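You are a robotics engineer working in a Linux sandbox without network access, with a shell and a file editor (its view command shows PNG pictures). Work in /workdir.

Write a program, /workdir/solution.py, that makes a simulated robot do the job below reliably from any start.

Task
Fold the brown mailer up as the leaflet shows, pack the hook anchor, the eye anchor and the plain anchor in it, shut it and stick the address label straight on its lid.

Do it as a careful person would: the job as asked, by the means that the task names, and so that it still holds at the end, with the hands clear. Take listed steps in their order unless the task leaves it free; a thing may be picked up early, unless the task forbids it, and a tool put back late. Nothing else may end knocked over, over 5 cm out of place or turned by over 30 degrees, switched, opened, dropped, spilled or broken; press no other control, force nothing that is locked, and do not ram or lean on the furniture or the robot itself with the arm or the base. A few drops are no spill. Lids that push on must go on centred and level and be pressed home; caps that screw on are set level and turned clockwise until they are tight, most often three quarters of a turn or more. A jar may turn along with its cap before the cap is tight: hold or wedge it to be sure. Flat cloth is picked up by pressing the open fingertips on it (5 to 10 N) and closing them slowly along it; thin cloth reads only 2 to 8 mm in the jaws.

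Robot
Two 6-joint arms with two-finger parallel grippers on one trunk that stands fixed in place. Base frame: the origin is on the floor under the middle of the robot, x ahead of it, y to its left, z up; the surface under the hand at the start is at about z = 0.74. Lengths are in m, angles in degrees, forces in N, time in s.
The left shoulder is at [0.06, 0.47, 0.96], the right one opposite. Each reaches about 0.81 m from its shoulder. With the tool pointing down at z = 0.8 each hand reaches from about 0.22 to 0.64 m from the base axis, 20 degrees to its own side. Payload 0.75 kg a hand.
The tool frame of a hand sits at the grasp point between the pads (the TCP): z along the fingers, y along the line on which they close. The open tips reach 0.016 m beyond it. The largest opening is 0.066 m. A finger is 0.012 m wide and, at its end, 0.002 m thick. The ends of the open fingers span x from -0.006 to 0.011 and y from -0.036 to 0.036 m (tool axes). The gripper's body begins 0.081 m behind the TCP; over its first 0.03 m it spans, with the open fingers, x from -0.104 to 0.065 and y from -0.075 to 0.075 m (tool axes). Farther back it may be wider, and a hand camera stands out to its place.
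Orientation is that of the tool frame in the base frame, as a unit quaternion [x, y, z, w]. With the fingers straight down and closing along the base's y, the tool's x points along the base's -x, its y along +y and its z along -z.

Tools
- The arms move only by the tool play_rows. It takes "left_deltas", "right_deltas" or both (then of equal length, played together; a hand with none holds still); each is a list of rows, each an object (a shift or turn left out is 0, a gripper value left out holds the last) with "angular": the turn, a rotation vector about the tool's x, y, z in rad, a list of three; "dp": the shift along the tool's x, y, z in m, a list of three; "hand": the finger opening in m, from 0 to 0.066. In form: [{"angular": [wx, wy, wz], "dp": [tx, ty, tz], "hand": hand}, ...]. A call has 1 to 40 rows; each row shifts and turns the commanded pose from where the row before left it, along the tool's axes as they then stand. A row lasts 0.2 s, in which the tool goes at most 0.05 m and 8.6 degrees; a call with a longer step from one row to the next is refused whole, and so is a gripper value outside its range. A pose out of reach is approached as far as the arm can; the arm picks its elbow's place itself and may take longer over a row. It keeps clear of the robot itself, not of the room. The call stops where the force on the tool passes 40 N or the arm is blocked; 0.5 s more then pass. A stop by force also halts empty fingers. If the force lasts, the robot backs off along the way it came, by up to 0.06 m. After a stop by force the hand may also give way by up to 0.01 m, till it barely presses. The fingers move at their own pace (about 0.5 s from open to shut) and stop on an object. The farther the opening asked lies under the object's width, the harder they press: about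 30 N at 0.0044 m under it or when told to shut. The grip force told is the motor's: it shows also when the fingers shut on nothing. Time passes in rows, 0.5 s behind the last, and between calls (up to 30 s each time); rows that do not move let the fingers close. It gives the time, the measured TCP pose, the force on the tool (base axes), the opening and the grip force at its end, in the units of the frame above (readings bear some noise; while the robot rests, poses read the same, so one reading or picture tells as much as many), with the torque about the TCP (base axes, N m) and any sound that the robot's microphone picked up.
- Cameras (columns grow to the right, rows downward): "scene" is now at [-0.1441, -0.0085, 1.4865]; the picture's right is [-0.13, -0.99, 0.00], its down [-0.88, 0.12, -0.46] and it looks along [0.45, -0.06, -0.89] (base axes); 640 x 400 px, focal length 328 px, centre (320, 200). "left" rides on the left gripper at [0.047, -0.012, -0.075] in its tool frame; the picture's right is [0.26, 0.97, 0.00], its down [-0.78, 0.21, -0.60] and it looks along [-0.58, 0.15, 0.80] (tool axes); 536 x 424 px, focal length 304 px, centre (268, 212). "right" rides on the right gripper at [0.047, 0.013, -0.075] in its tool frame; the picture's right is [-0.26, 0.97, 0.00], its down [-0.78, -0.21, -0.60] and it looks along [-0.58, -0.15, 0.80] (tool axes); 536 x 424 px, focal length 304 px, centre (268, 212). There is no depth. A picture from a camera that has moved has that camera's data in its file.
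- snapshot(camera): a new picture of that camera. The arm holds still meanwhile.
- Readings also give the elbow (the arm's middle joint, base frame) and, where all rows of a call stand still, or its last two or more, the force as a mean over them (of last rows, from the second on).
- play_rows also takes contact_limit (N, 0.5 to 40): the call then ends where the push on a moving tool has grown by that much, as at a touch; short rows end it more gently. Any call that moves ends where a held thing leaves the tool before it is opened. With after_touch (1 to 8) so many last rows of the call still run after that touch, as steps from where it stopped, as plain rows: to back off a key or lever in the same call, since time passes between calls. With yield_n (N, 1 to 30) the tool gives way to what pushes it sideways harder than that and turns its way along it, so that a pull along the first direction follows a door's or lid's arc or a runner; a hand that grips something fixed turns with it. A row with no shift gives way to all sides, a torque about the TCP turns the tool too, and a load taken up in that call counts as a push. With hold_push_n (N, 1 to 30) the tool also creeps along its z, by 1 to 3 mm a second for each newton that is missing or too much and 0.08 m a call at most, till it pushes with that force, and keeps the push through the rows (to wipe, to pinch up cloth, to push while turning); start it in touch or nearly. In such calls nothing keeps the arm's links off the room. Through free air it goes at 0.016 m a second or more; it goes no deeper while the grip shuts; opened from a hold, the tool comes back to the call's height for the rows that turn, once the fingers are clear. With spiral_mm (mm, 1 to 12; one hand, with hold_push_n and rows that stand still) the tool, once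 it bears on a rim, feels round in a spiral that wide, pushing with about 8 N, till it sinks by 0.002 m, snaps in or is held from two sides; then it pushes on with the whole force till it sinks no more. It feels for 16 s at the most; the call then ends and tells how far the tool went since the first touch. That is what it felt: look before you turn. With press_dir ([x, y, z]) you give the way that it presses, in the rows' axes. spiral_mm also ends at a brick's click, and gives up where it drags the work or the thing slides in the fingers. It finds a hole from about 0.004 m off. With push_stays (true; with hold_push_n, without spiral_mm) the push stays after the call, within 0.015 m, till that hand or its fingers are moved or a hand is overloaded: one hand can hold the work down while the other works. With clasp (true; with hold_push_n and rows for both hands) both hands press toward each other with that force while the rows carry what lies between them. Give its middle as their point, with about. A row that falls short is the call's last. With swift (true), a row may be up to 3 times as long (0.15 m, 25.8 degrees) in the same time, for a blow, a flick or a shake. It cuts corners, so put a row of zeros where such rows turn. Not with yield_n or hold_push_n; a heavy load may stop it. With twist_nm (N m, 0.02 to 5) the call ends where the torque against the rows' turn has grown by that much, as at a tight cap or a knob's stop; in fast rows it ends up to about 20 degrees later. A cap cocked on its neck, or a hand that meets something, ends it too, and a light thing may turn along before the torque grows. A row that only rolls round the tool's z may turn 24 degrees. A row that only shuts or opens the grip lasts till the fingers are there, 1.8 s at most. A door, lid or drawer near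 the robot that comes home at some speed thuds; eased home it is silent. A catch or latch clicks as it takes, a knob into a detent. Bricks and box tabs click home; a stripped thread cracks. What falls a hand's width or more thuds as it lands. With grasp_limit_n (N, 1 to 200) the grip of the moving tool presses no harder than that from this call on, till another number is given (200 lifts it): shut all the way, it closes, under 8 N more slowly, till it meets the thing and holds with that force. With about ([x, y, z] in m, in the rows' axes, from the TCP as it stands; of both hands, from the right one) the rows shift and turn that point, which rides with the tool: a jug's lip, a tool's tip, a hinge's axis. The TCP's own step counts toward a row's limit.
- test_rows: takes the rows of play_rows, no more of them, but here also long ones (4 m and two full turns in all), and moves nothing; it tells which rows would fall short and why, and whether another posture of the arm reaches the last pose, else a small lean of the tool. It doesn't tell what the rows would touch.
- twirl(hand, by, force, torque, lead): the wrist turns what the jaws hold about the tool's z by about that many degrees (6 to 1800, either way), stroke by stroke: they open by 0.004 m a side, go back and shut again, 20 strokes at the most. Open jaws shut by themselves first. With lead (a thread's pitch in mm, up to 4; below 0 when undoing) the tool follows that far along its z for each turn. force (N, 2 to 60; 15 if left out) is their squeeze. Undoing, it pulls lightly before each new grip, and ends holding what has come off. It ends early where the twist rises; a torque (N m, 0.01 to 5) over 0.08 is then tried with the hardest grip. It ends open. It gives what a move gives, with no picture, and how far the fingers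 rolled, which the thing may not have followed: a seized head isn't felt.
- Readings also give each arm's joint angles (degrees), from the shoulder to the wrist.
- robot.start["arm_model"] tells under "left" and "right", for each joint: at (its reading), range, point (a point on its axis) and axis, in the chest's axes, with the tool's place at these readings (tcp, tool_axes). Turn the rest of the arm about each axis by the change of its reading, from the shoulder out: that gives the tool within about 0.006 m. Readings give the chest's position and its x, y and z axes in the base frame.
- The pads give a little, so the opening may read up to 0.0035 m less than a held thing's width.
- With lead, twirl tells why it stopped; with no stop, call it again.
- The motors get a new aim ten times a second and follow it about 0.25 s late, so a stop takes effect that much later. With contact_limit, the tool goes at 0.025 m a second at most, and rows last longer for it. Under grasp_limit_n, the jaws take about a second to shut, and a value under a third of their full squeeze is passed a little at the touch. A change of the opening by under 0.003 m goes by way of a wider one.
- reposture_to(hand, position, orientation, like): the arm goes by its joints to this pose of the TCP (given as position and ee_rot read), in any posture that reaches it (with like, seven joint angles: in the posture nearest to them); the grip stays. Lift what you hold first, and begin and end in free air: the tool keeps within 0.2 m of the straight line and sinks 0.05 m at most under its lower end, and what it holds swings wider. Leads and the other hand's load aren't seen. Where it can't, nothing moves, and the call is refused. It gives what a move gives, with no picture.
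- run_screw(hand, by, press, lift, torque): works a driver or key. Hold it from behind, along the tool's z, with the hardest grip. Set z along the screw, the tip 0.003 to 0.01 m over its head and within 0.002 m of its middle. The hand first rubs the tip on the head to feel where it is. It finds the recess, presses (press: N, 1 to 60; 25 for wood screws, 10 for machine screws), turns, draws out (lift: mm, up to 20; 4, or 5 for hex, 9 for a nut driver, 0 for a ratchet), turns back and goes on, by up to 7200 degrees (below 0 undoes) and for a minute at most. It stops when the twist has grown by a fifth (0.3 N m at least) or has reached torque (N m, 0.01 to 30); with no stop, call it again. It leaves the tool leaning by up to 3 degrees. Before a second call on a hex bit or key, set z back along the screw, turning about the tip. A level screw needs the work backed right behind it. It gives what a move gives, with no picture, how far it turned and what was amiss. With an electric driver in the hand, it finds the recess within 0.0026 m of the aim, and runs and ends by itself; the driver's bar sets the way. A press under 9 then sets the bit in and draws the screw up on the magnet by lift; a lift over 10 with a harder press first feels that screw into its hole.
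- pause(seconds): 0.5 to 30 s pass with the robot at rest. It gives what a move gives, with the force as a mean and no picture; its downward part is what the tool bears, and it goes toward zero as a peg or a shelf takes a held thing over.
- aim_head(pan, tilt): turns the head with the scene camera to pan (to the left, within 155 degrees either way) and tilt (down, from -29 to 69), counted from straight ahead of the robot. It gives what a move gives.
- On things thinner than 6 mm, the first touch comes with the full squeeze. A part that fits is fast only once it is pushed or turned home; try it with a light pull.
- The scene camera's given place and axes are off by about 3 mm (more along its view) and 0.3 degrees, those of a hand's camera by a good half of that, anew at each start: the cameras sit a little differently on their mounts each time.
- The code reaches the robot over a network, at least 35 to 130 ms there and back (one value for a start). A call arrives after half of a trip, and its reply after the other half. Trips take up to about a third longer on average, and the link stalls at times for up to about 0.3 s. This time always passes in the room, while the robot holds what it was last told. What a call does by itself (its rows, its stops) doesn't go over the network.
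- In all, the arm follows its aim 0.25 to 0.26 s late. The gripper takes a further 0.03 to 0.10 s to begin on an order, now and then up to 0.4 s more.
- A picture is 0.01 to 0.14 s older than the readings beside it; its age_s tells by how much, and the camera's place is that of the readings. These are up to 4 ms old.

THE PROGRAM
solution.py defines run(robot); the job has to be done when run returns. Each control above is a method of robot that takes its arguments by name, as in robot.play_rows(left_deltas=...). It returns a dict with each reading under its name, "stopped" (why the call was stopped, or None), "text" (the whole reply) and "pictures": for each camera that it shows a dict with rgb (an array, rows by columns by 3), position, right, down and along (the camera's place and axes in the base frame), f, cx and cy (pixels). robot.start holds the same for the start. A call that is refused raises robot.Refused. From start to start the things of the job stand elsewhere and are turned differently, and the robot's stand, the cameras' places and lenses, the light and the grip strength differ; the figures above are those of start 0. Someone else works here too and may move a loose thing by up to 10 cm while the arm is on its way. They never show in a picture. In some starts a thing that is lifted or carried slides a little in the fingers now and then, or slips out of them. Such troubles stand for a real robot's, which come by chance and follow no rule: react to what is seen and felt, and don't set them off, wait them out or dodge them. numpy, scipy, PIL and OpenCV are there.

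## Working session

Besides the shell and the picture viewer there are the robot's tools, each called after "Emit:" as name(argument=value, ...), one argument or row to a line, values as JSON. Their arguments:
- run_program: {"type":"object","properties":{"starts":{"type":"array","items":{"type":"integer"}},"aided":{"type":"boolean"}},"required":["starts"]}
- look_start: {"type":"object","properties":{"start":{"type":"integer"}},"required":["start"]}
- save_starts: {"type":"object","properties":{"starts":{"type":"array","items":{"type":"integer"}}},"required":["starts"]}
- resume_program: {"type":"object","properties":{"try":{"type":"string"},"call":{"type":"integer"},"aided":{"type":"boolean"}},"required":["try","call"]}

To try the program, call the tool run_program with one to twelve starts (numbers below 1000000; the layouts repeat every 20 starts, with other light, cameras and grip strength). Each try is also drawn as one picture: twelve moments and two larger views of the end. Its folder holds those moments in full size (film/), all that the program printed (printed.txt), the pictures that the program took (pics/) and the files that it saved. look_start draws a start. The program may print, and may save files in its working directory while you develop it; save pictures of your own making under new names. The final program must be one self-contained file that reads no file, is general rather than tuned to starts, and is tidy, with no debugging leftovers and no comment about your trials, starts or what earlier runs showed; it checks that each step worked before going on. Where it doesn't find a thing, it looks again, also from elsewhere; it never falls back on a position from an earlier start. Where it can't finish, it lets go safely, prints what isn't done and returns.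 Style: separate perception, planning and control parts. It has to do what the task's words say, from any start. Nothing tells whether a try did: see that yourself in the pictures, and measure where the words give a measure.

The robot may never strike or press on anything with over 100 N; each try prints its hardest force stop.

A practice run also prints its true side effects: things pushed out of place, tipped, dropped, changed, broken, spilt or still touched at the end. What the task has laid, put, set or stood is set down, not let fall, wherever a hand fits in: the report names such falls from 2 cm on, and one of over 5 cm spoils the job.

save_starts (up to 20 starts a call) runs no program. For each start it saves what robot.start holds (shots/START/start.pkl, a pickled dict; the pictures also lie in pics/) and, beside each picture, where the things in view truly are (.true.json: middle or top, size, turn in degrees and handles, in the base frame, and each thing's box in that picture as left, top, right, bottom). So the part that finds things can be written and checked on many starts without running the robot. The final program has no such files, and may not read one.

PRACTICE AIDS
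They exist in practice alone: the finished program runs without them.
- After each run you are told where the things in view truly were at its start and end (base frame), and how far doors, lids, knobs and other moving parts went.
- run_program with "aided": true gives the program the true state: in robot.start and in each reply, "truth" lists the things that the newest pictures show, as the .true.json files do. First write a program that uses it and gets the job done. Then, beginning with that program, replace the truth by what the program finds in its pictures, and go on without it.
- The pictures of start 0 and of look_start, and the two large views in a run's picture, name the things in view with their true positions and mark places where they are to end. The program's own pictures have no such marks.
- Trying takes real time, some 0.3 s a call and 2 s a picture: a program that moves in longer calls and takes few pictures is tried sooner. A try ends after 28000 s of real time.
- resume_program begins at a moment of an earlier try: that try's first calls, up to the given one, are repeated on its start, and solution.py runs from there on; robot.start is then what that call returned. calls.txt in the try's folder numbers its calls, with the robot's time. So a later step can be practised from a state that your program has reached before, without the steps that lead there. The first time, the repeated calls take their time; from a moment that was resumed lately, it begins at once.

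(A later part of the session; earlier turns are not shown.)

```bash
cd /workdir; cat src/c_plan.py
```

```text
# ======================================================================================
# Planning: the hands' manoeuvres
# ======================================================================================

# A way point of the fingertips' midpoint; what is left out stays as it was. Speed is in
# mm a row, and force is what the tips are to exert there.
Way = namedtuple('Way', 'p R gap speed force', defaults=(None,) * 5)

# A manoeuvre of one hand, with the sign of its wrist's bend: the ways to where it looks,
# from there close to the work, of the work itself and away from it.
Plan = namedtuple('Plan', 'side wrist hover near work leave', defaults=((),) * 3)

OPEN = 66.0
LET_UP = Way(force=0 * Z)


def still(rows):
    return [Way()] * rows


def backed(pose, distance):
    """Where the fingertips are when drawn back along the fingers."""
    return pose.p - distance * pose.R[:, 2]


def outward(side, tilt, roll, azimuth=0):
    """A hand that leans out to its own side, or by the azimuth toward the robot."""
    away = cos(azimuth) * side * V - sin(azimuth) * U
    return turn(np.cross(Z, away), tilt) @ turn(Z, side * roll) @ tool(Z, side * U)


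def astride(side, tilt, pitch=0):
    """A hand that closes across a side wall, with its housing away from the lid."""
    return turn(V, pitch) @ tool(lean(side * V, tilt), -V)


def plan_park(side):
    """Out of the scene camera's view, in the base frame."""
    return Plan(side, 1, [Way(vec(330, side * 420, 1000), tool(Z, V), OPEN, force=0 * Z)])


def plan_views(side):
    """Looks at the flat blank from three ways, by which the arm's joints are gauged."""
    views = (((-10, 130, 110), (0, 0.25, 1), V), ((10, 120, 70), (0.25, 0.7, 1), side * U),
             ((45, 130, 85), (0, 0.5, 1), V))
    flip = vec(1, side, 1)
    return [Plan(side, 1, [Way(flip * p, tool(flip * back, closing), OPEN)]) for p, back, closing in views]


def plan_inspections(side):
    """Looks at one side of the mailer from several ways."""
    return [Plan(side, 1, [Way(vec(u, side * v, z), outward(side, tilt, 0), OPEN)])
            for u, v, z, tilt in ((0, 175, 140, 20), (20, 200, 220, 30), (-30, 210, 130, 5))]


def plan_hold(side, u, v, tilt, closing=-V, height=CARD, force=18):
    """Holds the card down with the shut fingertips."""
    def above(lift, **more):
        return Way(vec(u, v, height + lift), **more)

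    return Plan(side, 1, [above(92, R=tool(lean(side * V, tilt), closing), gap=OPEN)],
                [above(67, gap=0), above(17)], [above(2, speed=5), Way(force=-force * Z)],
                [LET_UP, above(67, speed=20), above(92, gap=OPEN)])


def plan_side_hold(side):
    """The other hand holds the base down while a side is worked on."""
    return {RIGHT: plan_hold(LEFT, -13, 42, 25), LEFT: plan_hold(RIGHT, -13, -35, 20)}[side]


def plan_nip(side, u, edge, angle, closing, tilt):
    """Bends up a flat edge: one fingertip stands on the card, the other presses on its rim."""
    out, heel, start = side * V, vec(u, side * (edge - 61), CARD), -2.6

    def way(bend, span, height=0, **more):
        R = turn(np.cross(out, Z), bend)
        return Way(heel + R @ out * span / 2 + height * Z, R @ tool(lean(-U, tilt), closing), **more)

    return Plan(
        side, 1, [way(start, OPEN, 70, gap=OPEN), way(start, OPEN, 18)], [way(start, OPEN, 8)],
        [way(start, OPEN, 1, speed=3), Way(force=-15 * Z), way(start, 61, gap=52), *still(3),
         *[way(bend, 60.5) for bend in steps(start, angle, 3)], *still(20)],
        [Way(gap=OPEN), Way(), LET_UP, way(angle, 70, 22, speed=8), way(angle / 2, 62, 75)])


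def plan_ear_nip(end):
    return plan_nip(RIGHT, EAR_U * end, 148, 28, V, 10 if end == BACK else 0)


def plan_side_nip(side):
    return plan_nip(side, -6, INNER_END, 38, -V, 10)


# A wall's angle, its ear's, and the slant of the hand on the ear, while the wall is raised.
WALL_STATIONS = {
    FRONT: [(15, 45, 15), (30, 44, 25), (50, 32, 35), (70, 20, 45), (90, -4, 55), (110, -20, 55),
            (130, -28, 55), (156, -28, 55)],
    BACK: [(20, 42, 35), (35, 30, 35), (50, 18, 35), (70, 5, 35), (90, 0, 35), (110, -5, 35),
           (130, -15, 35), (145, -23, 35), (161, -33, 35)]}
WALL_PUSH = {FRONT: 0, BACK: 5}     # what it takes to swing a wall all the way over
WALL_WAIT = {FRONT: 6, BACK: 20}    # seconds for which it is held there
EAR_U, EAR_DEPTH = 80, 23           # where an ear is pinched: along it, and from its crease


def ear_grip(end, wall, ear, slant):
    place = folded(('ear', end, RIGHT), {WALLS[end]: wall, ('ear', end, RIGHT): ear})
    return place @ Pose(vec(end * EAR_U, -EAR_V - EAR_DEPTH, CARD / 2),
                        tool(end * sin(slant) * U - cos(slant) * V, Z))


def plan_ear_scoop(end, bend=12):
    """Slips a finger under a wall's bent-up right ear, lifts the ear and pinches it."""
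    first, gap, low = WALL_STATIONS[end][0], 36, 26 * sin(min(bend, 15))
    R = ear_grip(end, first[0] + (5 if end == BACK else 0), 45, first[2]).R

    def way(angle, radius, height=0, **more):
        finger = turn(-U, angle) @ vec(0, -radius, height) + vec(end * EAR_U, -EAR_V, CARD / 2)
        return Way(finger + R[:, 1] * gap / 2, R, **more)

    return Plan(
        RIGHT, -end, [way(0, 65, 90, gap=gap), way(0, 65, 16)], [way(0, 65, low + 2)],
        [way(0, 62, low, speed=3), way(0, 48, low, speed=3),
         *[way(*station, -1.5, speed=6) for station in ((15, 45), (30, 38), (45, EAR_DEPTH + 1))],
         Way(ear_grip(end, 0, 48, 0).p, gap=4, speed=4), Way(*ear_grip(end, *first), 0, 4), *still(2)])


def plan_ear_pinch(end, wall, ear):
    """Pinches the right ear of a wall that is already part of the way up."""
    grip = ear_grip(end, wall, ear, np.interp(wall, (45, 70), (70, 45)))
    return Plan(RIGHT, -end, [Way(backed(grip, 60) + 30 * Z, grip.R, OPEN), Way(backed(grip, 55))],
                [Way(backed(grip, 35), gap=36)], [Way(grip.p, speed=8), Way(gap=0), *still(2)])


def plan_wall(end, start=15):
    """Swings a wall by its pinched ear so far over that it springs back to upright."""
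    slant = WALL_STATIONS[end][-1][2]
    push = WALL_PUSH[end] * turn(V, -end * 150) @ Z
    ways = [Way(*ear_grip(end, *station), speed=4, force=push * (station[0] > 120))
            for station in WALL_STATIONS[end] if station[0] > min(start + 10, 80)]
    back = [Way(*ear_grip(end, wall, ear, slant), speed=6) for wall, ear in ((130, -20), (110, -10), (90, 0))]
    return Plan(RIGHT, -end, [ways[0]._replace(gap=0)], ways[:2], ways[2:],
                [LET_UP, Way(gap=14), Way(), *back, Way(gap=30), Way(), Way(backed(back[-1], 50), speed=10)])


def plan_ear(end, side):
    """Sweeps an ear into the box with the shut fingers, far enough for it to stay across."""
    angles = (-15, 30, 60, 90, 125, 150)
    table = {FRONT: ((5, 0, -5, -10, -10, -10), (40, 40, 40, 38, 35, 35), (24, 13, 6, 5, 6, 6)),
             BACK: ((0, 0, 10, 10, 20, 25), (45, 45, 45, 45, 50, 50), (22, 11, 7, 5, 3, 4))}[end]

    def way(angle, speed):
        azimuth, tilt, behind = (np.interp(angle, angles, row) for row in table)
        swung = turn(Z, side * end * angle) @ vec(end * behind, side * 44, 16)
        return Way(vec(end * WALL_U, side * EAR_V, 0) + swung, outward(side, tilt, -60, azimuth),
                   speed=speed)

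    start, out = way(-18, 9), side * V
    back = [way(angle, 15) for angle in (125, 100, 75, 60)]
    return Plan(
        side, -1, [Way(start.p + 30 * out + 80 * Z, start.R, 0), Way(start.p + 30 * out + 25 * Z)],
        [Way(start.p + 12 * out + 8 * Z), Way(start.p)],
        [way(angle, 9) for angle in (0, 15, 30, 45, 60, 75, 90, 108, 125, 138, 150)],
        back + [Way(back[-1].p + 35 * out + 40 * Z), *plan_ear_view(side).hover])


def plan_ear_view(side):
    return Plan(side, -1, [Way(vec(0, side * 190, 90), outward(side, 43, -60), OPEN)])


def plan_erect(side):
    """Pushes both walls upright from behind, so that their ears sink below the side's top."""
    def way(u, v, z, speed=None):
        return Way(vec(u, side * v, z), speed=speed)

    return Plan(
        side, -1, [Way(vec(-85, side * 170, 110), outward(side, 45, -60), 0)], [],
        [way(-88, 125, 65), way(-85, 86, 40, 15), way(-62, 86, 40, 4), Way(), way(-78, 90, 42, 8),
         way(-80, 165, 90), way(0, 195, 125), way(135, 175, 115), way(125, 118, 110),
         way(56, 118, 112, 8), Way(), way(90, 125, 112, 8), way(90, 190, 120)])


GRIP_U = -8             # where along a side wall it is handled


def finger_way(side, v, z, R, gap, speed=None, inner=False):
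    """The way that puts the outer, or the inner, fingertip at a place across a side."""
    return Way(vec(GRIP_U, side * v, z) + (-1 if inner else 1) * side * R[:, 1] * gap / 2, R, gap, speed)


def plan_side_scoop(side):
    """Slips a finger under a side's bent-up end and stands the whole side up."""
    R = astride(side, 33)

    def way(angle, radius, speed):
        return finger_way(side, SIDE_V + radius * cos(angle) + 1.5 * sin(angle),
                          1.5 + radius * sin(angle) - 1.5 * cos(angle), R, OPEN, speed)

    return Plan(
        side, -1, [finger_way(side, 230, z, R, OPEN) for z in (70, 25)],
        [finger_way(side, 228, 4, R, OPEN, 10)],
        [finger_way(side, 208, 4, R, OPEN, 4), way(8, 108, 6), way(15, 108, 6),
         *[way(angle, 106, 10) for angle in (25, 35, 45, 55, 65, 75, 83, 90)], *still(20)],
        [way(75, 106, 15), way(60, 106, 15), way(45, 106, 15), way(42, 135, 15)])


def plan_side_roll(side, outer=39, top=0, inner=15):
    """Rolls a side, which stands at these angles, over the ears and down inside."""
    def way(v, z, tilt, gap, speed=6):
        R = outward(side, tilt, np.interp(v, (110, 190), (-90, -70)))
        return finger_way(side, v, z, R, gap, speed, inner=True)

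    def behind(angle):
        """A finger behind the inner panel, or behind the outer one if the side is curled."""
        places = fold({('outer', side): angle, ('top', side): top, ('inner', side): inner})
        if top + inner > 60:
            _, v, z = places['outer', side](vec(0, side * (SIDE_V + 44), -1))
            return finger_way(side, side * v, z, outward(side, 40, -72), OPEN, 8)
        _, v, z = places['inner', side](vec(0, side * (INNER_V + 38), -4))
        return way(side * v, z, 25, 52, 10)

    # The inner fingertip's place, the hand's tilt and the gap, by how far the side is curled.
    curling = {20: (83, 98, 25, 52), 45: (68, 88, 25, 52), 60: (58, 76, 25, 54), 90: (50, 62, 25, 57),
               110: (51, 45, 21, 54), 135: (55, 28, 16, 50), 145: (62, 19, 12, 43), 160: (76, 22, 8, 28),
               175: (89, 30, 5, 12)}
    start = behind(outer - 12)
    return Plan(
        side, 1, [way(190, 140, 15, OPEN, 20), way(200, 110, 20, OPEN, 20)],
        [start._replace(p=start.p + 40 * Z + 28 * side * V, speed=20), start],
        [*map(behind, steps(outer - 12, 90, 12)),
         *[way(*station) for curl, station in curling.items() if curl > min(top + inner, 80)],
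         Way(vec(GRIP_U, side * 95, 30), astride(side, 5), 0), *still(2)],
        [way(76, 35, 8, 34)._replace(force=0 * Z), way(48, 50, 21, OPEN, 10), way(45, 95, 25, OPEN, 10),
         *plan_inspections(side)[0].hover])


def plan_side_lock(side, force):
    """Pinches a rolled side and rocks the hand, which wipes the tabs down into their slots."""
    return Plan(
        side, 1, [Way(vec(GRIP_U, side * 95, 33), astride(side, 6), 13, 6)], [],
        [Way(gap=0), *still(3), Way(force=-force * Z), Way(R=astride(side, 0)), Way(R=astride(side, -7)),
         Way()],
        [Way(gap=14, force=0 * Z), Way(R=astride(side, 0), gap=26),
         Way(vec(GRIP_U, side * 95, 90), speed=15), *plan_inspections(side)[0].hover])


def plan_seat(side):
    """Presses a rolled side wall down on its top."""
    return Plan(side, 1, [Way(vec(GRIP_U, side * 95, 90), astride(side, 8), OPEN)],
                [Way(vec(GRIP_U, side * 92, 70), astride(side, 5), 3), Way()],
                [Way(vec(GRIP_U, side * 91, 61), speed=4), Way(force=-26 * Z), Way()],
                [LET_UP, Way(vec(GRIP_U, side * 95, 110))])


def plan_carry(side, path):
    """Pinches a rolled side wall and slides the mailer through poses in its own frame."""
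    grip = Pose(vec(GRIP_U, side * 95, 34), astride(side, 0))
    return Plan(side, 1, [Way(grip.p + 56 * Z, grip.R, OPEN)],
                [Way(grip.p + 36 * Z, gap=26), Way(grip.p, speed=15)],
                [Way(gap=0), *still(2), *[Way(*pose @ grip, speed=12) for pose in path], Way()],
                [Way(gap=26), Way(), Way(path[-1](grip.p + 56 * Z), speed=15)])


def plan_drag(side, press, path):
    """Presses on the card at a pose and slides the mailer through poses in its own frame."""
    points = [pose(press.p) for pose in [WORLD, *path]]
    ways = [Way(b, speed=8, force=-7 * Z + 3.5 * at_most(b - a, 1)) for a, b in zip(points, points[1:])]
    return Plan(side, 1, [Way(press.p + 90 * Z, press.R, OPEN)],
                [Way(press.p + 60 * Z, gap=0), Way(press.p + 12 * Z)],
                [Way(press.p, speed=4), Way(force=-7 * Z), *ways, Way(), Way(force=-7 * Z)],
                [LET_UP, Way(points[-1] + 90 * Z, speed=20)])


def plan_pick(R, height, along=0):
    """Grips an anchor, in its own frame, whose axis lies at this height."""
    grip, back = vec(along, 0, max(height - 6, 3.5)), -R[:, 2]
    return Plan(RIGHT, 1, [Way(vec(30, 0, 100) + 30 * R[:, 0], R, OPEN)],
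                [Way(grip + 35 * back, gap=36), Way(grip + 14 * back, speed=10)],
                [Way(gap=36), Way(grip, speed=4), Way(gap=0), *still(2)],
                [Way(grip + 20 * Z, speed=8), Way(grip + 80 * Z)])


# Where each anchor's middle is laid (toward the lid, and toward its head), and how far the
# hand leans from the lid for it.
BERTHS = {'hook': (29, 8, 26), 'eye': (-12, 8, 2), 'plain': (8, -25, 15)}


def plan_put(anchor, closing, head):
    """Lays an anchor in the box, with its head toward the side `head`."""
    u, v, tilt = BERTHS[anchor.name]
    R, p = tool(lean(-U, tilt), closing), vec(u, head * (v + GRIP - anchor.length / 2), 8)
    back = -R[:, 2]
    return Plan(RIGHT, 1, [Way(vec(-25, -260, 90), R), Way(vec(-25, -170, 90)), Way(p + 85 * back),
                           Way(p + 30 * back, speed=15)],
                [Way(p + 10 * back, speed=8)], [Way(p, speed=3), Way()],
                [Way(gap=24), Way(), Way(p + 40 * back, speed=10), Way(p + 95 * back),
                 Way(vec(-25, -170, 100)), Way(vec(-25, -260, 110))])


def plan_put_back(pick):
    """Sets an anchor down again where it was picked."""
    grip, R = pick.work[1].p, pick.hover[0].R
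    return Plan(RIGHT, 1, [Way(grip + 80 * Z, R)], [Way(grip + 20 * Z)], [Way(grip, speed=4), Way()],
                [Way(gap=36), Way(), Way(grip - 60 * R[:, 2], speed=10)])


def plan_peek():
    """Looks down into the open mailer."""
    return Plan(RIGHT, 1, [Way(vec(-25, -170, 150), tool(lean(-U, 10), -V), OPEN), Way(vec(-10, -12, 150))],
                leave=[Way(vec(-25, -200, 150))])


def lid_angles(tilt, wings=0, flap=0):
    """Crease angles with the lid tilted from upright toward shut."""
    back = np.interp(tilt, (-30, -6, 5), (60, 84, 90))
    return {'back': back, 'lid': tilt + 90 - back, 'flap': flap,
            ('wing', LEFT): wings, ('wing', RIGHT): wings}


def plan_wing_bend(side, tilt):
    """Pinches a wing of the lid and bends it in; the two hands take turns at going far."""
    def grip(angle):
        return folded(('wing', side), lid_angles(tilt, angle)) @ Pose(
            vec(LID_U + 72, side * (WING_V + 28), CARD / 2), tool(cos(25) * U + sin(25) * side * V, -side * Z))

    angles = {LEFT: (20, 45, 50, 50, 50, 50, 85, 116, 116, 85, 58),
              RIGHT: (20, 50, 85, 116, 116, 85, 58, 58, 58, 58, 58)}[side]
    start = grip(0)
    return Plan(side, 1, [Way(backed(start, 60) + 20 * side * V, start.R, OPEN)],
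                [Way(backed(start, 40), gap=40), Way(start.p, speed=15)],
                [Way(gap=0), *still(2), Way(force=-6 * Z), *[Way(*grip(a), speed=5) for a in angles]],
                [Way(gap=30, force=0 * Z), Way(), Way(backed(grip(58), 50), speed=15),
                 Way(vec(20, side * 200, 220), outward(side, 30, 0))])


def plan_flap(tilt):
    """Pinches the tuck flap and bends it, but no more than leaves it the spring that holds
    the lid shut."""
    def grip(angle):
        return folded('flap', lid_angles(tilt, 0, angle)) @ Pose(
            vec(FLAP_U + 24, -40, CARD / 2), tool(cos(25) * U - sin(25) * V, Z))

    start = grip(0)
    return Plan(RIGHT, 1, [Way(vec(40, -130, 240), start.R, OPEN), Way(backed(start, 42))],
                [Way(start.p, gap=40, speed=15)],
                [Way(gap=0), *still(2), Way(force=-7 * Z),
                 *[Way(*grip(a), speed=5) for a in steps(0, 108, 15)], *still(20)],
                [*[Way(*grip(a), speed=8) for a in (90, 75, 58)], Way(gap=30, force=0 * Z), Way(),
                 Way(backed(grip(58), 45), speed=15), Way(backed(grip(58), 45) - 150 * V)])


def plan_wing_squeeze(side, tilt):
    """Squeezes a bent wing flat against the lid, so that it springs back to just past square."""
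    def way(angle):
        places = fold(lid_angles(tilt, angle))
        point = places['lid'].inv(places['wing', side](vec(LID_U + 56, side * (WING_V + 34), -1)))
        gap = point[2] + np.interp(angle, (110, 150), (13, 2))
        hand = Pose(point - gap / 2 * Z, tool(cos(62) * U + sin(62) * side * V, -side * Z))
        return Way(*places['lid'] @ hand, gap, 5)

    start = way(55)
    return Plan(side, 1, [Way(vec(40, side * 180, 200), outward(side, 40, 0), OPEN),
                          Way(backed(start, 45), start.R)],
                [Way(backed(start, 15), gap=start.gap, speed=10)],
                [*map(way, (55, 65, 80, 95, 110, 130, 150, 165)), Way(gap=4), *still(15)],
                [*map(way, (150, 130, 110, 90)), Way(backed(way(90), 40), speed=15),
                 Way(vec(20, side * 210, 200), outward(side, 30, 0))])


LID_TOP = 59.5
TUCK = 117                      # how far the flap is bent in to pass inside the front wall
CAGE_GAP, CAGE_RADIUS = 50, 36  # the fingers' gap meanwhile, and one's place from the crease


def plan_steady():
    """Holds the mailer by its left wall, clear of the lid's way."""
    return plan_hold(LEFT, -15, 95.5, 38, V, LID_TOP, 14)


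def over_lid(pitch):
    """A hand that closes along the lid, and leans toward the front by pitch."""
    return turn(V, -pitch) @ tool(lean(-V, 18), -U)


def cage(tilt, flap):
    """One fingertip leads the flap; the other keeps just behind the lid."""
    R = over_lid(np.interp(tilt, (25, 42, 62, 68), (-4, 4, 21, 25)))
    point = folded('flap', lid_angles(tilt, 0, flap))(vec(FLAP_U + CAGE_RADIUS, -15, 0))
    return Way(point - R[:, 1] * (CAGE_GAP / 2 + 1), R, CAGE_GAP, 5)


def on_lid(tilt, pitch=0, gap=OPEN):
    """The rear fingertip lies on the lid."""
    point = folded('lid', lid_angles(tilt))(vec(FLAP_U - 42, -15, 0))
    return Way(point + over_lid(pitch)[:, 1] * (gap / 2 + 1), over_lid(pitch), gap, 4)


def plan_lower(tilt, flap):
    """Swings the lid most of the way down, and bends the flap in meanwhile."""
    start, *bend = [cage(np.interp(angle, (flap, 106), (tilt, 42)), angle)
                    for angle in (flap, *steps(flap, 106, 10))]
    return Plan(RIGHT, 1, [Way(vec(50, -150, 225), over_lid(0), OPEN)],
                [start._replace(p=backed(start, 20), speed=25)],
                [start, *bend, cage(48, TUCK - 3), cage(54, TUCK)])


def plan_tuck():
    """Leads the flap of the lowered lid in behind the front wall."""
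    return Plan(RIGHT, 1, [cage(54, TUCK)], [],
                [cage(62, TUCK), cage(68, TUCK - 5), on_lid(72, 8, CAGE_GAP)])


def plan_press():
    """Presses the tucked lid home."""
    end = on_lid(90)
    return Plan(RIGHT, 1, [Way(vec(-20, -190, 150), end.R, OPEN)], [Way(end.p + 45 * Z)],
                [on_lid(76), on_lid(82), end, Way(force=-10 * Z), Way()],
                [LET_UP, Way(end.p + 15 * Z, speed=4), Way(end.p + 50 * Z), Way(vec(-20, -190, 150))])


LABEL_SPOT = planar(0, -20)
LABEL_DIP, LABEL_AHEAD = 37, 27     # how a peeled label hangs, and its middle from the fingertips
SHOWN = vec(-14, -20, 125)          # where the fingertips hold it to be looked at


def dipping(angle):
    """A hand that points along x and down, and closes from above and below."""
    return tool(sin(angle) * Z - cos(angle) * U, -Z)


def plan_peel():
    """Pinches the label's free end, in the label's frame, and peels it up off the feeder."""
    return Plan(LEFT, -1, [Way(vec(-44, 0, 90), dipping(33), OPEN), Way(vec(-48, 0, 30))],
                [Way(vec(-43, 0, 16), gap=30, speed=10), Way(vec(-42, 0, 0), speed=8)],
                [Way(vec(-29, 0, 0), speed=5), Way(gap=0), *still(2)],
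                [Way(vec(x, 0, z), speed=5) for x, z in ((-30, 12), (-36, 28), (-46, 48), (-60, 70))])


def plan_unpeel():
    """Lays the label back on its feeder."""
    peel = plan_peel()
    return Plan(LEFT, -1, [Way(peel.leave[-1].p + 15 * Z, dipping(33))], peel.leave[::-1], peel.work[:1],
                [Way(gap=30), Way(), Way(vec(-55, 0, 5), speed=5), Way(vec(-60, 0, 70))])


def plan_show():
    """The left hand holds the label over the lid, and the right hand's camera looks at it."""
    return (Plan(LEFT, -1, [Way(SHOWN + vec(0, 170, 15), dipping(32)), Way(SHOWN)]),
            Plan(RIGHT, 1, [Way(vec(35, -55, 175), outward(RIGHT, 12, 0), OPEN)]))


def plan_lay(held):
    """Lays the label on the lid far end first; `held` is how it lies off in the fingers."""
    site = LABEL_SPOT @ held.inv
    R = site.R @ dipping(32)
    path = [site(vec(u, 0, z)) for u, z in ((-14, 110), (-14, 99), (-20, 88), (-24, 77), (-26, 67))]
    end = path[-1] - 4 * R[:, 1]
    return Plan(LEFT, -1, [Way(path[0] + 12 * Z, R)], [Way(path[0], speed=6)],
                [Way(p, speed=3) for p in path[1:]],
                [Way(end, gap=8), Way(), Way(end - 15 * site.R[:, 0], speed=3),
                 Way(end - 28 * site.R[:, 0] + 8 * Z, speed=3), Way(vec(-45, 60, 140)), Way(vec(-30, 200, 160))])


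def dab(u, force):
    return [LET_UP, Way(vec(u, 0, LID_TOP + 6), speed=10), Way(vec(u, 0, LID_TOP), speed=4),
            Way(force=-force * Z), Way()]


def lifted(u):
    return [LET_UP, Way(vec(u, 0, LID_TOP + 7), speed=7)]


def placed(ways, site):
    return [way if way.p is None else way._replace(p=site(way.p)) for way in ways]


def plan_tack():
    """Presses the laid part of the label on, and holds it while the other hand lets go."""
    parts = ([Way(vec(35, -50, 120), outward(RIGHT, 38, 0, -15), 0)], [Way(vec(25, 0, 75), speed=15)],
             dab(25, 8) + lifted(25) + dab(2, 10), lifted(2) + [Way(vec(10, -20, 100))])
    return Plan(RIGHT, 1, *[placed(ways, LABEL_SPOT) for ways in parts])


def plan_smooth(site):
    """Presses the label on all over, from its far end."""
    work = []
    for gap in (10, 38):
        for u in steps(44, -35, 10):
            work += [Way(gap=gap), *dab(u, 11), *lifted(u)]
    parts = [Way(vec(35, 0, 100), astride(RIGHT, 0), 10)], [Way(vec(35, 0, 70), speed=15)], work
    return Plan(RIGHT, 1, *[placed(ways, site) for ways in parts], [Way(site(vec(-35, 0, 110)))])


# ======================================================================================
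# Planning: where on the table the mailer is worked on
# ======================================================================================

MOUNTING_PLATE = Block(on_table(0, 0), vec(180, 700), 90)       # the robot's own
JOINT_MARGIN = vec(3, 4, 18, 7, 6, 7)


def stations(plan):
    """The fingertips' poses, gaps and forces along a plan."""
    last, result = Way(gap=0, force=0 * Z), []
    for way in (*plan.hover, *plan.near, *plan.work, *plan.leave):
        last = Way(*(old if new is None else new for old, new in zip(last, way)))
        if way.p is not None or way.R is not None or way.force is not None:
            result.append((Pose(last.p, last.R), last.gap, last.force))
    return result


def poses_of(plan, frame=WORLD):
    return [frame @ pose for pose, _, _ in stations(plan)]


def reachable(side, wrist, poses, margin=JOINT_MARGIN):
    q = postures(side, poses[0]).get(wrist)
    return allowed(q, margin) and follow(side, q, poses, margin) is not None


def within_reach(plan, frame, slack=0):
    """Whether the arm can follow a plan, and is never told to push into its own stand."""
    if not reachable(plan.side, plan.wrist, poses_of(plan, frame), JOINT_MARGIN - slack):
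        return False
    for pose, gap, force in stations(plan):
        q = postures(plan.side, frame @ pose)[plan.wrist]
        command = forward(plan.side, q + give(plan.side, q, frame.R @ force))
        if MOUNTING_PLATE.distance(command(hand_points(gap))).min() < 5 - 2 * slack:
            return False
    return True


def swept(plans):
    """Points that the hands pass through."""
    return np.vstack([pose(hand_points(gap)) for plan in plans for pose, gap, _ in stations(plan)])


def card_points(angles):
    places = fold(angles)
    return np.vstack([places[name](np.linspace(a, b, 2 + int(np.linalg.norm(b - a) / 15)))
                      for name in NAMES for a, b, _ in MARKS[name]])


def clearance(points, obstacles):
    return min(obstacle.distance(points).min() for obstacle in obstacles)


def choose_site(here, wish, angles, plans, obstacles, tolerance):
    """A place near the wished one with room and reach for the plans; None if here will do."""
    card, hands = card_points(angles), swept(plans)
    hands = hands[(hands[:, 2] < 105) & (np.linalg.norm(hands[:, :2], axis=1) > 110)]
    hands = np.vstack([np.unique(np.round(hands / 3) * 3, axis=0), 0 * Z])

    def detour(site):
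        return np.sum(np.r_[(site.p - wish.p)[:2] / (30, 45), wrap(site.yaw - wish.yaw) / 10] ** 2)

    def crowding(site):
        room = min(clearance(site(card), obstacles),
                   clearance(site(hands), [*obstacles, MOUNTING_PLATE]))
        return (max(16 - room, 0) / 4) ** 2

    def fits(site, slack=0):
        return all(within_reach(plan, site, slack) for plan in plans)

    best, least = None, 30
    if fits(here, min(tolerance / 3, 2.5)):
        least = crowding(here) + detour(here) / 2 - tolerance
    sites = [on_table(wish.p[0] + x, wish.p[1] + y, wish.yaw + yaw) for x in range(-48, 49, 12)
             for y in range(-72, 73, 12) for yaw in range(-20, 21, 5)]
    for site in sorted(sites, key=detour):
        if detour(site) >= least:
            break
        cost = detour(site) + crowding(site)
        if cost < least and fits(site):
            best, least = site, cost
    return best


def choose_route(start, goal, angles, obstacles):
    """Poses by which the mailer slides to the goal: straight, or by a place to turn at."""
    card = card_points(angles)
    middle = planar(*(card.min(0) + card.max(0))[:2] * 0.3)

    def route(*via):
        poses = [pose @ middle for pose in (start, *via, goal)]
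        return [pose @ middle.inv for pose in in_steps(poses, 25, 6)]

    def room(poses):
        return min(clearance(pose(card), obstacles) for pose in poses)

    enough = min(room([start, goal]) - 2, 8)
    if room(route()) >= enough:
        return route()
    pivots = [goal.p + vec(x, y, 0) for x in range(-30, 61, 30) for y in range(-90, 61, 30)]
    routes = [route(Pose(p, start.R), Pose(p, goal.R)) for p in pivots]
    return max(routes, key=lambda poses: min(room(poses), enough) - 0.1 * len(poses))


def choose_presses(route, obstacles):
    """Where the hands press the flat blank to drag it, and how much of a route they can go."""
    spots = [vec(u, side * v, CARD) for side in HAND for u, v in (
        (0, 135), (0, 190), (-82, 120), (82, 120), (-85, 40), (85, 40), (170, 40), (175, 110))]
    upright, hand = tool(Z, V), hand_points(0)

    def fine(side, p):
        return (275 < p[0] < 520 and clearance(Pose(p, upright)(hand), obstacles) > 0
                and allowed(postures(side, Pose(p, upright)).get(1), JOINT_MARGIN))

    tracks = [np.array([pose(spot) for pose in route]) for spot in spots]
    fines = {side: np.array([[fine(side, p) for p in track] for track in tracks]) for side in HAND}
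    options = []
    for a, b in product(range(len(spots)), repeat=2):
        good = fines[LEFT][a] & fines[RIGHT][b] & ((tracks[a] - tracks[b])[:, 1] > 185)
        count, span = np.cumprod(good).sum(), np.linalg.norm(spots[a] - spots[b])
        if span > 230:
            options.append((count, -abs(span - 280), a, b))
    count, _, a, b = max(options)
    R = route[0].R.T @ upright
    return {LEFT: Pose(spots[a], R), RIGHT: Pose(spots[b], R)}, route[:count]


def choose_packing(anchor, place, height, mailer, angles):
    """The plans to pick an anchor from its place and to lay it in the mailer, or None."""
    card = mailer(card_points(angles))
    card = card[card[:, 2] > TABLE + 30]
    inward = np.sign(place.R[:, 1] @ (shoulder(RIGHT) - place.p)) * V
    options = []
    for tilt, closing, turned in product((0, 12, 24), (V, -V), (-U, U)):
        R = tool(lean(inward, tilt), closing)
        pick = plan_pick(R, height)
        put = plan_put(anchor, turned, np.sign(V @ tool(Z, turned) @ R.T @ U))
        hand, entry = place(swept([pick])), poses_of(put, mailer)[0]
        room = min(cdist(hand, card).min(), MOUNTING_PLATE.distance(hand).min() + 15)
        spin = np.degrees(np.linalg.norm(rotvec((place.R @ R).T @ entry.R)))
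        if reachable(RIGHT, 1, poses_of(pick, place) + poses_of(put, mailer)):
            options.append((max(35 - room, 0) + tilt / 3 + spin / 30, len(options), (pick, put)))
    return min(options)[2] if options else None
```

```bash
cd /workdir; cat src/c_control.py src/d_hands.py src/b_watch.py
```

```text
# ======================================================================================
# Control
# ======================================================================================

JOINT_LAG = vec(0.40, 0.60, 0.58, 0.25, 0.2, 0.4)       # degrees lost to friction
JOINT_LEAD = vec(0, -0.8, -0.45, 0, 0, 0)               # degrees that make up for the usual sag


class Arm:
    """What is known of one arm; makes the rows that bring it to true poses."""

    def __init__(self, side, reading):
        self.side, self.name = side, HAND[side]
        self.offsets = np.zeros(6)      # true joint angles less the read ones
        self.bias = JOINT_LEAD          # commanded joint angles less the read ones, at rest
        self.update(reading)
        self.gap = min(self.width, OPEN)
        self.resync()
        self.unsure = False             # whether its command is only guessed

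    def update(self, reading):
        name = self.name
        self.read = Pose(1000 * vec(*reading[name + '_position']),
                         Rotation.from_quat(reading[name + '_ee_rot']).as_matrix())
        self.width = 1000 * reading[name + '_width']
        self.felt = vec(*reading[name + '_ft_force'])
        q = np.delete(reading[name + '_joint angles'], 2)
        J = jacobian(self.side, q) * np.pi / 180
        self.q = q + np.linalg.pinv(J) @ (self.read(TIP) - forward(self.side, q).p)

    def aim(self, q):
        """The command under which the joints come to rest at these readings."""
        return forward(self.side, q + self.bias) @ Pose(-TIP, np.eye(3))

    def resync(self):
        """After a stop, the arm has sagged from the pose that it took as its command."""
        self.command = self.aim(self.q)
        self.goal, self.q_goal = self.pose, self.q
        self.slack, self.force, self.unsure = np.zeros(6), np.zeros(3), True

    def is_off(self, shift, spin):
        """Whether the hand rests more than so many mm or degrees from its goal."""
        error = self.goal.inv @ self.pose
        return np.linalg.norm(error.p) > shift or np.degrees(np.linalg.norm(rotvec(error.R))) > spin

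    def calibrate(self, offsets):
        self.offsets = offsets
        self.goal = forward(self.side, self.q_goal + offsets)

    @property
    def pose(self):
        return forward(self.side, self.q + self.offsets)

    def row_to(self, goal, gap, force):
        q = inverse(self.side, goal, self.q_goal)
        if not allowed(q):
            raise Failed(f'a pose is out of the {self.name} arm\'s reach')
        q = q - self.offsets
        self.slack = np.clip(self.slack + (q - self.q_goal) / 0.08, -1, 1)
        if force.any() and np.allclose(q, self.q_goal):
            self.slack *= 0.3
        command = self.aim(q + JOINT_LAG * self.slack + give(self.side, q, force))
        step = self.command.inv @ command
        shift, spin = at_most(step.p, 49), at_most(rotvec(step.R), np.radians(8.5))
        self.command = self.command @ Pose(shift, from_rotvec(spin))
        self.goal, self.q_goal, self.gap, self.force = goal, q, gap, force
        return {'dp': (shift / 1000).tolist(), 'angular': spin.tolist(), 'hand': float(np.clip(gap / 1000, 0, 0.066))}

    def learn(self):
        """Leads the joints by what they still lack, and takes up their friction that way."""
        if not self.force.any():
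            lack = self.q_goal - self.q
            self.bias = np.clip(self.bias + 0.7 * np.clip(lack, -2, 2), -4, 4)
            self.slack = np.where(np.abs(lack) > 0.2 * JOINT_LAG, np.sign(lack), self.slack)


class Arms:
    """Moves the hands along way points given in a frame of choice."""

    SPEED, TURN_RATE, FORCE_RATE, MOST_ROWS = 35.0, 6.5, 6.0, 40
    LEAST_GAP_CHANGE = 3.2

    def __init__(self, robot):
        self.robot = robot
        self.arm = {side: Arm(side, robot.start) for side in HAND}
        self.frame = WORLD
        self.clicks = 0

    def at(self, side):
        """Where the fingertips are, by the readings."""
        return self.frame.inv @ self.arm[side].pose

    def goal(self, side):
        return self.frame.inv @ self.arm[side].goal

    def take(self, reply):
        for arm in self.arm.values():
            arm.update(reply)
        self.clicks += reply['text'].count('click')
        return reply

    def wait(self, seconds):
        self.take(self.robot.pause(seconds=seconds))

    def spelled_out(self, side, ways, count):
        """`count` way points with nothing left out, in the base frame."""
        arm, frame = self.arm[side], self.frame
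        path = [Way(*arm.goal, arm.gap, None, arm.force)]
        for way in (list(ways) + [Way()] * count)[:count]:
            last = path[-1]
            path.append(Way(last.p if way.p is None else frame(way.p),
                            last.R if way.R is None else frame.R @ way.R,
                            last.gap if way.gap is None else way.gap, way.speed or self.SPEED,
                            last.force if way.force is None else frame.R @ way.force))
        return path[1:]

    def rows(self, legs):
        """The rows that bring each hand to its next way point, all in the same time."""
        starts, count = {}, 1
        for side, way in legs.items():
            arm = self.arm[side]
            spin = rotvec(arm.goal.R.T @ way.R)
            starts[side] = arm.goal, spin, arm.gap, arm.force
            count = max(count, np.linalg.norm(way.p - arm.goal.p) / way.speed,
                        np.degrees(np.linalg.norm(spin)) / self.TURN_RATE,
                        np.linalg.norm(way.force - arm.force) / self.FORCE_RATE)
        rows = []
        for share in steps(0, 1, 1 / (count - 1e-6)):
            rows.append({})
            for side, (pose, spin, gap, force) in starts.items():
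                way = legs[side]
                goal = Pose(pose.p + share * (way.p - pose.p), pose.R @ from_rotvec(share * spin))
                jumps = max(abs(way.gap - gap) // self.LEAST_GAP_CHANGE, 1)
                rows[-1][side] = self.arm[side].row_to(
                    goal, gap + round(share * jumps) / jumps * (way.gap - gap),
                    force + share * (way.force - force))
        return rows

    def send(self, legs, **options):
        """Plays the legs. Gives None, or why they were stopped and in which leg.

        A row that falls short ends a call; the rows after it follow in the next."""
        before = {side: copy(arm) for side, arm in self.arm.items()}
        try:
            rows = [(index, row) for index, leg in enumerate(legs) for row in self.rows(leg)]
        except Failed:
            self.arm = before
            raise
        while rows:
            batch = rows[:self.MOST_ROWS]
            deltas = {HAND[side] + '_deltas': [row[side] for _, row in batch] for side in legs[0]}
            reply = self.take(self.robot.play_rows(**deltas, **options))
            if reply['stopped']:
                number = re.search(r'row (\d+)', reply['stopped'])
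                index, row = batch[min(int(number[1]) if number else 1, len(batch)) - 1]
                for side, arm in self.arm.items():
                    arm.resync()
                    arm.gap = 1000 * row[side]['hand'] if side in row else arm.gap
                return reply['stopped'], index
            short = re.search(r'as far as the arm can: row (\d+)', reply['text'])
            for side in legs[0]:
                self.arm[side].unsure |= bool(short)
            rows = rows[int(short[1]) if short else len(batch):]
        return None

    def home_in(self, ways):
        """Makes up for rows that the robot has cut short, with hands that are in free air."""
        off = {side: way for side, way in ways.items() if self.arm[side].is_off(12, 4)}
        for side in off:
            self.arm[side].resync()
        if off and self.send([{side: way._replace(speed=12) for side, way in off.items()}]):
            return False
        for side in ways:
            self.arm[side].learn()
        return not any(self.arm[side].is_off(12, 4) for side in ways)

    def play(self, paths, learn=False, carrying=False, **options):
        """Plays way points for one or both hands together. Tells whether all were played.

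        Card that slides out from between the fingers stops a call; that is played on."""
        count = max(map(len, paths.values()))
        pressing = [side for side, arm in self.arm.items() if arm.force.any()]
        full = {side: self.spelled_out(side, paths.get(side, ()), count)
                for side in {*paths, *pressing}}
        sides, first = list(paths), 0
        for _ in range(8):
            stop = self.send([{side: full[side][i] for side in sides} for i in range(first, count)],
                             **options)
            if stop is None:
                return not learn or self.home_in({side: full[side][-1] for side in paths})
            if carrying or 'left the tool' not in stop[0]:
                break
            sides, first = list(full), first + stop[1]
        return False

    def move(self, side, *ways, **options):
        return self.play({side: ways}, **options)

    def reposture(self, side, q):
        """Goes by the joints to these true joint angles."""
        arm = self.arm[side]
        tcp = forward(side, q - arm.offsets) @ Pose(-TIP, np.eye(3))
        self.take(self.robot.reposture_to(
            hand=arm.name, position=(tcp.p / 1000).tolist(),
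            orientation=Rotation.from_matrix(tcp.R).as_quat().tolist(),
            like=np.insert(q - arm.offsets, 2, 0).tolist()))
        arm.bias = JOINT_LEAD
        arm.resync()
        arm.command, arm.unsure = tcp, False

    def turn_over(self, side, q):
        """Goes to these joint angles at once, or in two swings if one would be too wide."""
        try:
            self.reposture(side, q)
        except self.robot.Refused:
            halfway = (self.arm[side].q + q) / 2
            halfway[4] = np.copysign(max(abs(halfway[4]), 15), halfway[4])
            self.reposture(side, halfway)
            self.reposture(side, q)

    def can_go(self, side, *poses, wrist=None):
        """Whether a hand can go straight through poses, ending with this bend of the wrist."""
        arm = self.arm[side]
        q = follow(side, arm.q_goal + arm.offsets, [arm.goal] + [self.frame @ pose for pose in poses])
        return q is not None and wrist in (None, np.sign(q[4]))


class Hands:
    """Plays plans, with a look at the mailer before the fingers come close."""

    def __init__(self, arms, eyes):
        self.arms, self.eyes = arms, eyes
        self.keeping = set()        # hands that grip something which they must not drop
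        self.holding = set()        # hands that hold the card down

    def play(self, part, *plans, **options):
        """Plays one part of the plans together."""
        options.setdefault('learn', part in ('hover', 'near'))
        if part == 'work':
            self.eyes.belief.doubt(3, 1.2)
        require(self.arms.play({plan.side: getattr(plan, part) for plan in plans}, **options),
                'a hand was stopped on its way')

    def swing_points(self, side):
        """Places in free air beside the mailer, where a wrist may turn over."""
        x, y, _ = self.eyes.belief.place.p
        return [self.arms.frame.inv(vec(x + dx, y + side * dy, TABLE + height))
                for height in (180, 230) for dy in (240, 300, 190) for dx in (-10, -60, -110, 40)]

    def prepare(self, plan):
        """Brings an arm into a posture from which it can go straight to a plan's start."""
        arms, side, first = self.arms, plan.side, poses_of(plan)[0]
        if arms.can_go(side, first, wrist=plan.wrist):
            return
        points = self.swing_points(side)
        nearer = [(1 - share) * points[0] + share * first.p + 50 * Z for share in (0.5, 0.75, 1)]
        entries = [arms.frame @ Pose(p, first.R) for p in points + nearer]
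        entry = next((pose for pose in entries if reachable(
            side, plan.wrist, [pose, arms.frame @ first], JOINT_MARGIN - 3)), None)
        require(entry, f'the {HAND[side]} arm cannot reach its work')
        now = arms.goal(side)
        if np.linalg.norm(now.p - points[0]) > 30 and side * (now.p - points[0]) @ V < 30:
            out = next((p for p in points if arms.can_go(side, Pose(p, now.R))), None)
            require(out is not None and arms.move(side, Way(out)), f'the {HAND[side]} arm is stuck')
        arms.turn_over(side, postures(side, entry)[plan.wrist])

    def hover(self, *plans, **options):
        for plan in plans:
            self.prepare(plan)
        self.play('hover', *plans, **options)

    def look(self, *plans):
        for plan in plans:
            self.eyes.look(plan.side)

    def approach(self, *plans):
        self.hover(*plans)
        self.look(*plans)
        self.play('near', *plans)

    def work(self, *plans):
        self.approach(*plans)
        self.play('work', *plans)

    def angle(self, name):
        """A crease's angle; where it is not known, it is looked at from elsewhere."""
        belief, side = self.eyes.belief, RIGHT if isinstance(name, str) else name[-1]
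        for plan in plan_inspections(side):
            if belief.doubts[name] >= SURE and within_reach(plan, belief.place):
                self.arms.frame = belief.place
                self.hover(plan)
                self.look(plan)
        require(belief.doubts[name] < SURE, 'a panel of the mailer is not to be seen')
        return belief.angles[name]

    def holds(self, side, least, most=OPEN):
        return least < self.arms.arm[side].width < most

    def let_go(self):
        """Backs both hands out of the work; one that holds the card down goes last."""
        arms = self.arms
        arms.frame = WORLD
        for side in sorted(set(HAND) - self.keeping, key=lambda side: side in self.holding):
            pose = arms.arm[side].pose
            if pose.p[2] < TABLE + 240:
                gap = 0 if side in self.holding else min(arms.arm[side].width + 24, OPEN)
                arms.move(side, Way(gap=gap, force=0 * Z), Way(), grasp_limit_n=200)
                for back, up in ((40, 5), (40, 70)):
                    if arms.can_go(side, Pose(backed(pose, back) + up * Z, pose.R)):
                        arms.move(side, Way(backed(pose, back) + up * Z, speed=15))
        self.holding.clear()

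    def hold(self, plan, looking=True):
        """Holds the card down until `release`."""
        self.hover(plan)
        if looking:
            self.look(plan)
        self.holding.add(plan.side)
        self.play('near', plan)
        self.play('work', plan)

    def release(self, plan):
        self.play('leave', plan)
        self.holding.remove(plan.side)

    def park(self):
        self.arms.frame = WORLD
        free = [side for side in HAND if side not in self.keeping]
        self.hover(*map(plan_park, free), learn=False)
        for side, arm in self.arms.arm.items():
            if arm.unsure and side in free:
                self.arms.reposture(side, arm.q_goal + arm.offsets)


# ======================================================================================
# Perception: taking the pictures
# ======================================================================================

CAMERAS = {**HAND, SCENE: 'scene'}
GAZES = ((0, 58), (20, 52), (-20, 52), (0, 45))     # the head's pan and tilt


class Eyes:
    """Takes the pictures, and keeps up to date what is known of the things and the arms."""

    def __init__(self, arms):
        self.arms, self.belief = arms, Belief()
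        self.tray = self.feeder = self.gaze = None
        self.has_mailer = False
        self.wood = {}      # the table's hue in each camera that has been used

    def picture(self, side):
        """A new view, and the reading from which its camera's true pose follows."""
        reply = self.arms.robot.snapshot(camera=CAMERAS[side])
        view = View(reply['pictures'][CAMERAS[side]], self.wood.get(side))
        if side != SCENE and side not in self.wood:
            self.belief.mount[side] = measure_mount(view, side)
        self.wood[side] = view.wood
        if side != SCENE:
            view.cover_fingers(self.belief.mount[side], self.arms.arm[side].width)
        return view, view.pose if side == SCENE else self.arms.arm[side].q

    def view(self, side):
        """A new view with its camera's true pose."""
        view, reading = self.picture(side)
        view.pose = self.belief.camera(side, reading)
        return view

    def look(self, side, *guesses):
        """Finds the mailer about where it is believed to be, folded by the best of the guesses."""
        view, reading = self.picture(side)
        self.belief.weigh(view, side, reading, guesses)
        for doubt in (0, 10, 20):
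            self.belief.doubt(doubt, doubt / 2.5)
            if self.belief.see(view, side, reading):
                break
        else:
            raise Failed('the mailer does not look as expected')
        for hand, arm in self.arms.arm.items():
            arm.calibrate(self.belief.offsets(hand))
        self.arms.frame = self.belief.place

    def gazes(self):
        """Turns the head to one gaze after the other."""
        for gaze in GAZES:
            if gaze != self.gaze:
                self.arms.take(self.arms.robot.aim_head(pan=gaze[0], tilt=gaze[1]))
                self.gaze = gaze
            yield gaze

    def survey(self):
        """Finds the mailer, the tray and the feeder anew with the scene camera."""
        mailer, tray, feeder = False, None, None
        for _ in self.gazes():
            view, reading = self.picture(SCENE)
            if self.has_mailer:
                mailer = mailer or self.belief.search(view, self.belief.place, 130, 40)
            else:
                mailer = mailer or self.belief.search(view, on_table(370, -20), 180, 180)
            view.pose = self.belief.camera(SCENE, reading)
            tray, feeder = tray or find_tray(view), feeder or find_feeder(view)
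            self.tray, self.feeder = tray or self.tray, feeder or self.feeder
            if mailer and self.tray and self.feeder:
                self.has_mailer, self.arms.frame = True, self.belief.place
                return
        raise Failed('the mailer, the tray or the label is not to be seen')

    def obstacles(self):
        return [self.tray, Block(self.tray.pose, self.tray.half - 25, 36),
                Block(self.feeder @ planar(31, 0), vec(71, 60), FEEDER_TOP + 2)]

    def anchor(self, anchor):
        """Finds an anchor with the scene camera: in the tray, or else on the table."""
        mailer = Block(self.belief.place, vec(62, 104), 60)
        for _ in self.gazes():
            view = self.view(SCENE)
            score, pose = find_anchor(view, anchor, self.tray.pose @ planar(0, 0, 0, TRAY_RIM), 100, [mailer])
            if score > 0.28:
                return pose @ anchor.cradled
            score, pose = find_anchor(view, anchor, on_table(400, -200, 0, 9), 200, [mailer, self.tray])
            if score > 0.28:
                return pose
        raise Failed(f'the {anchor.name} anchor is not to be seen')
```

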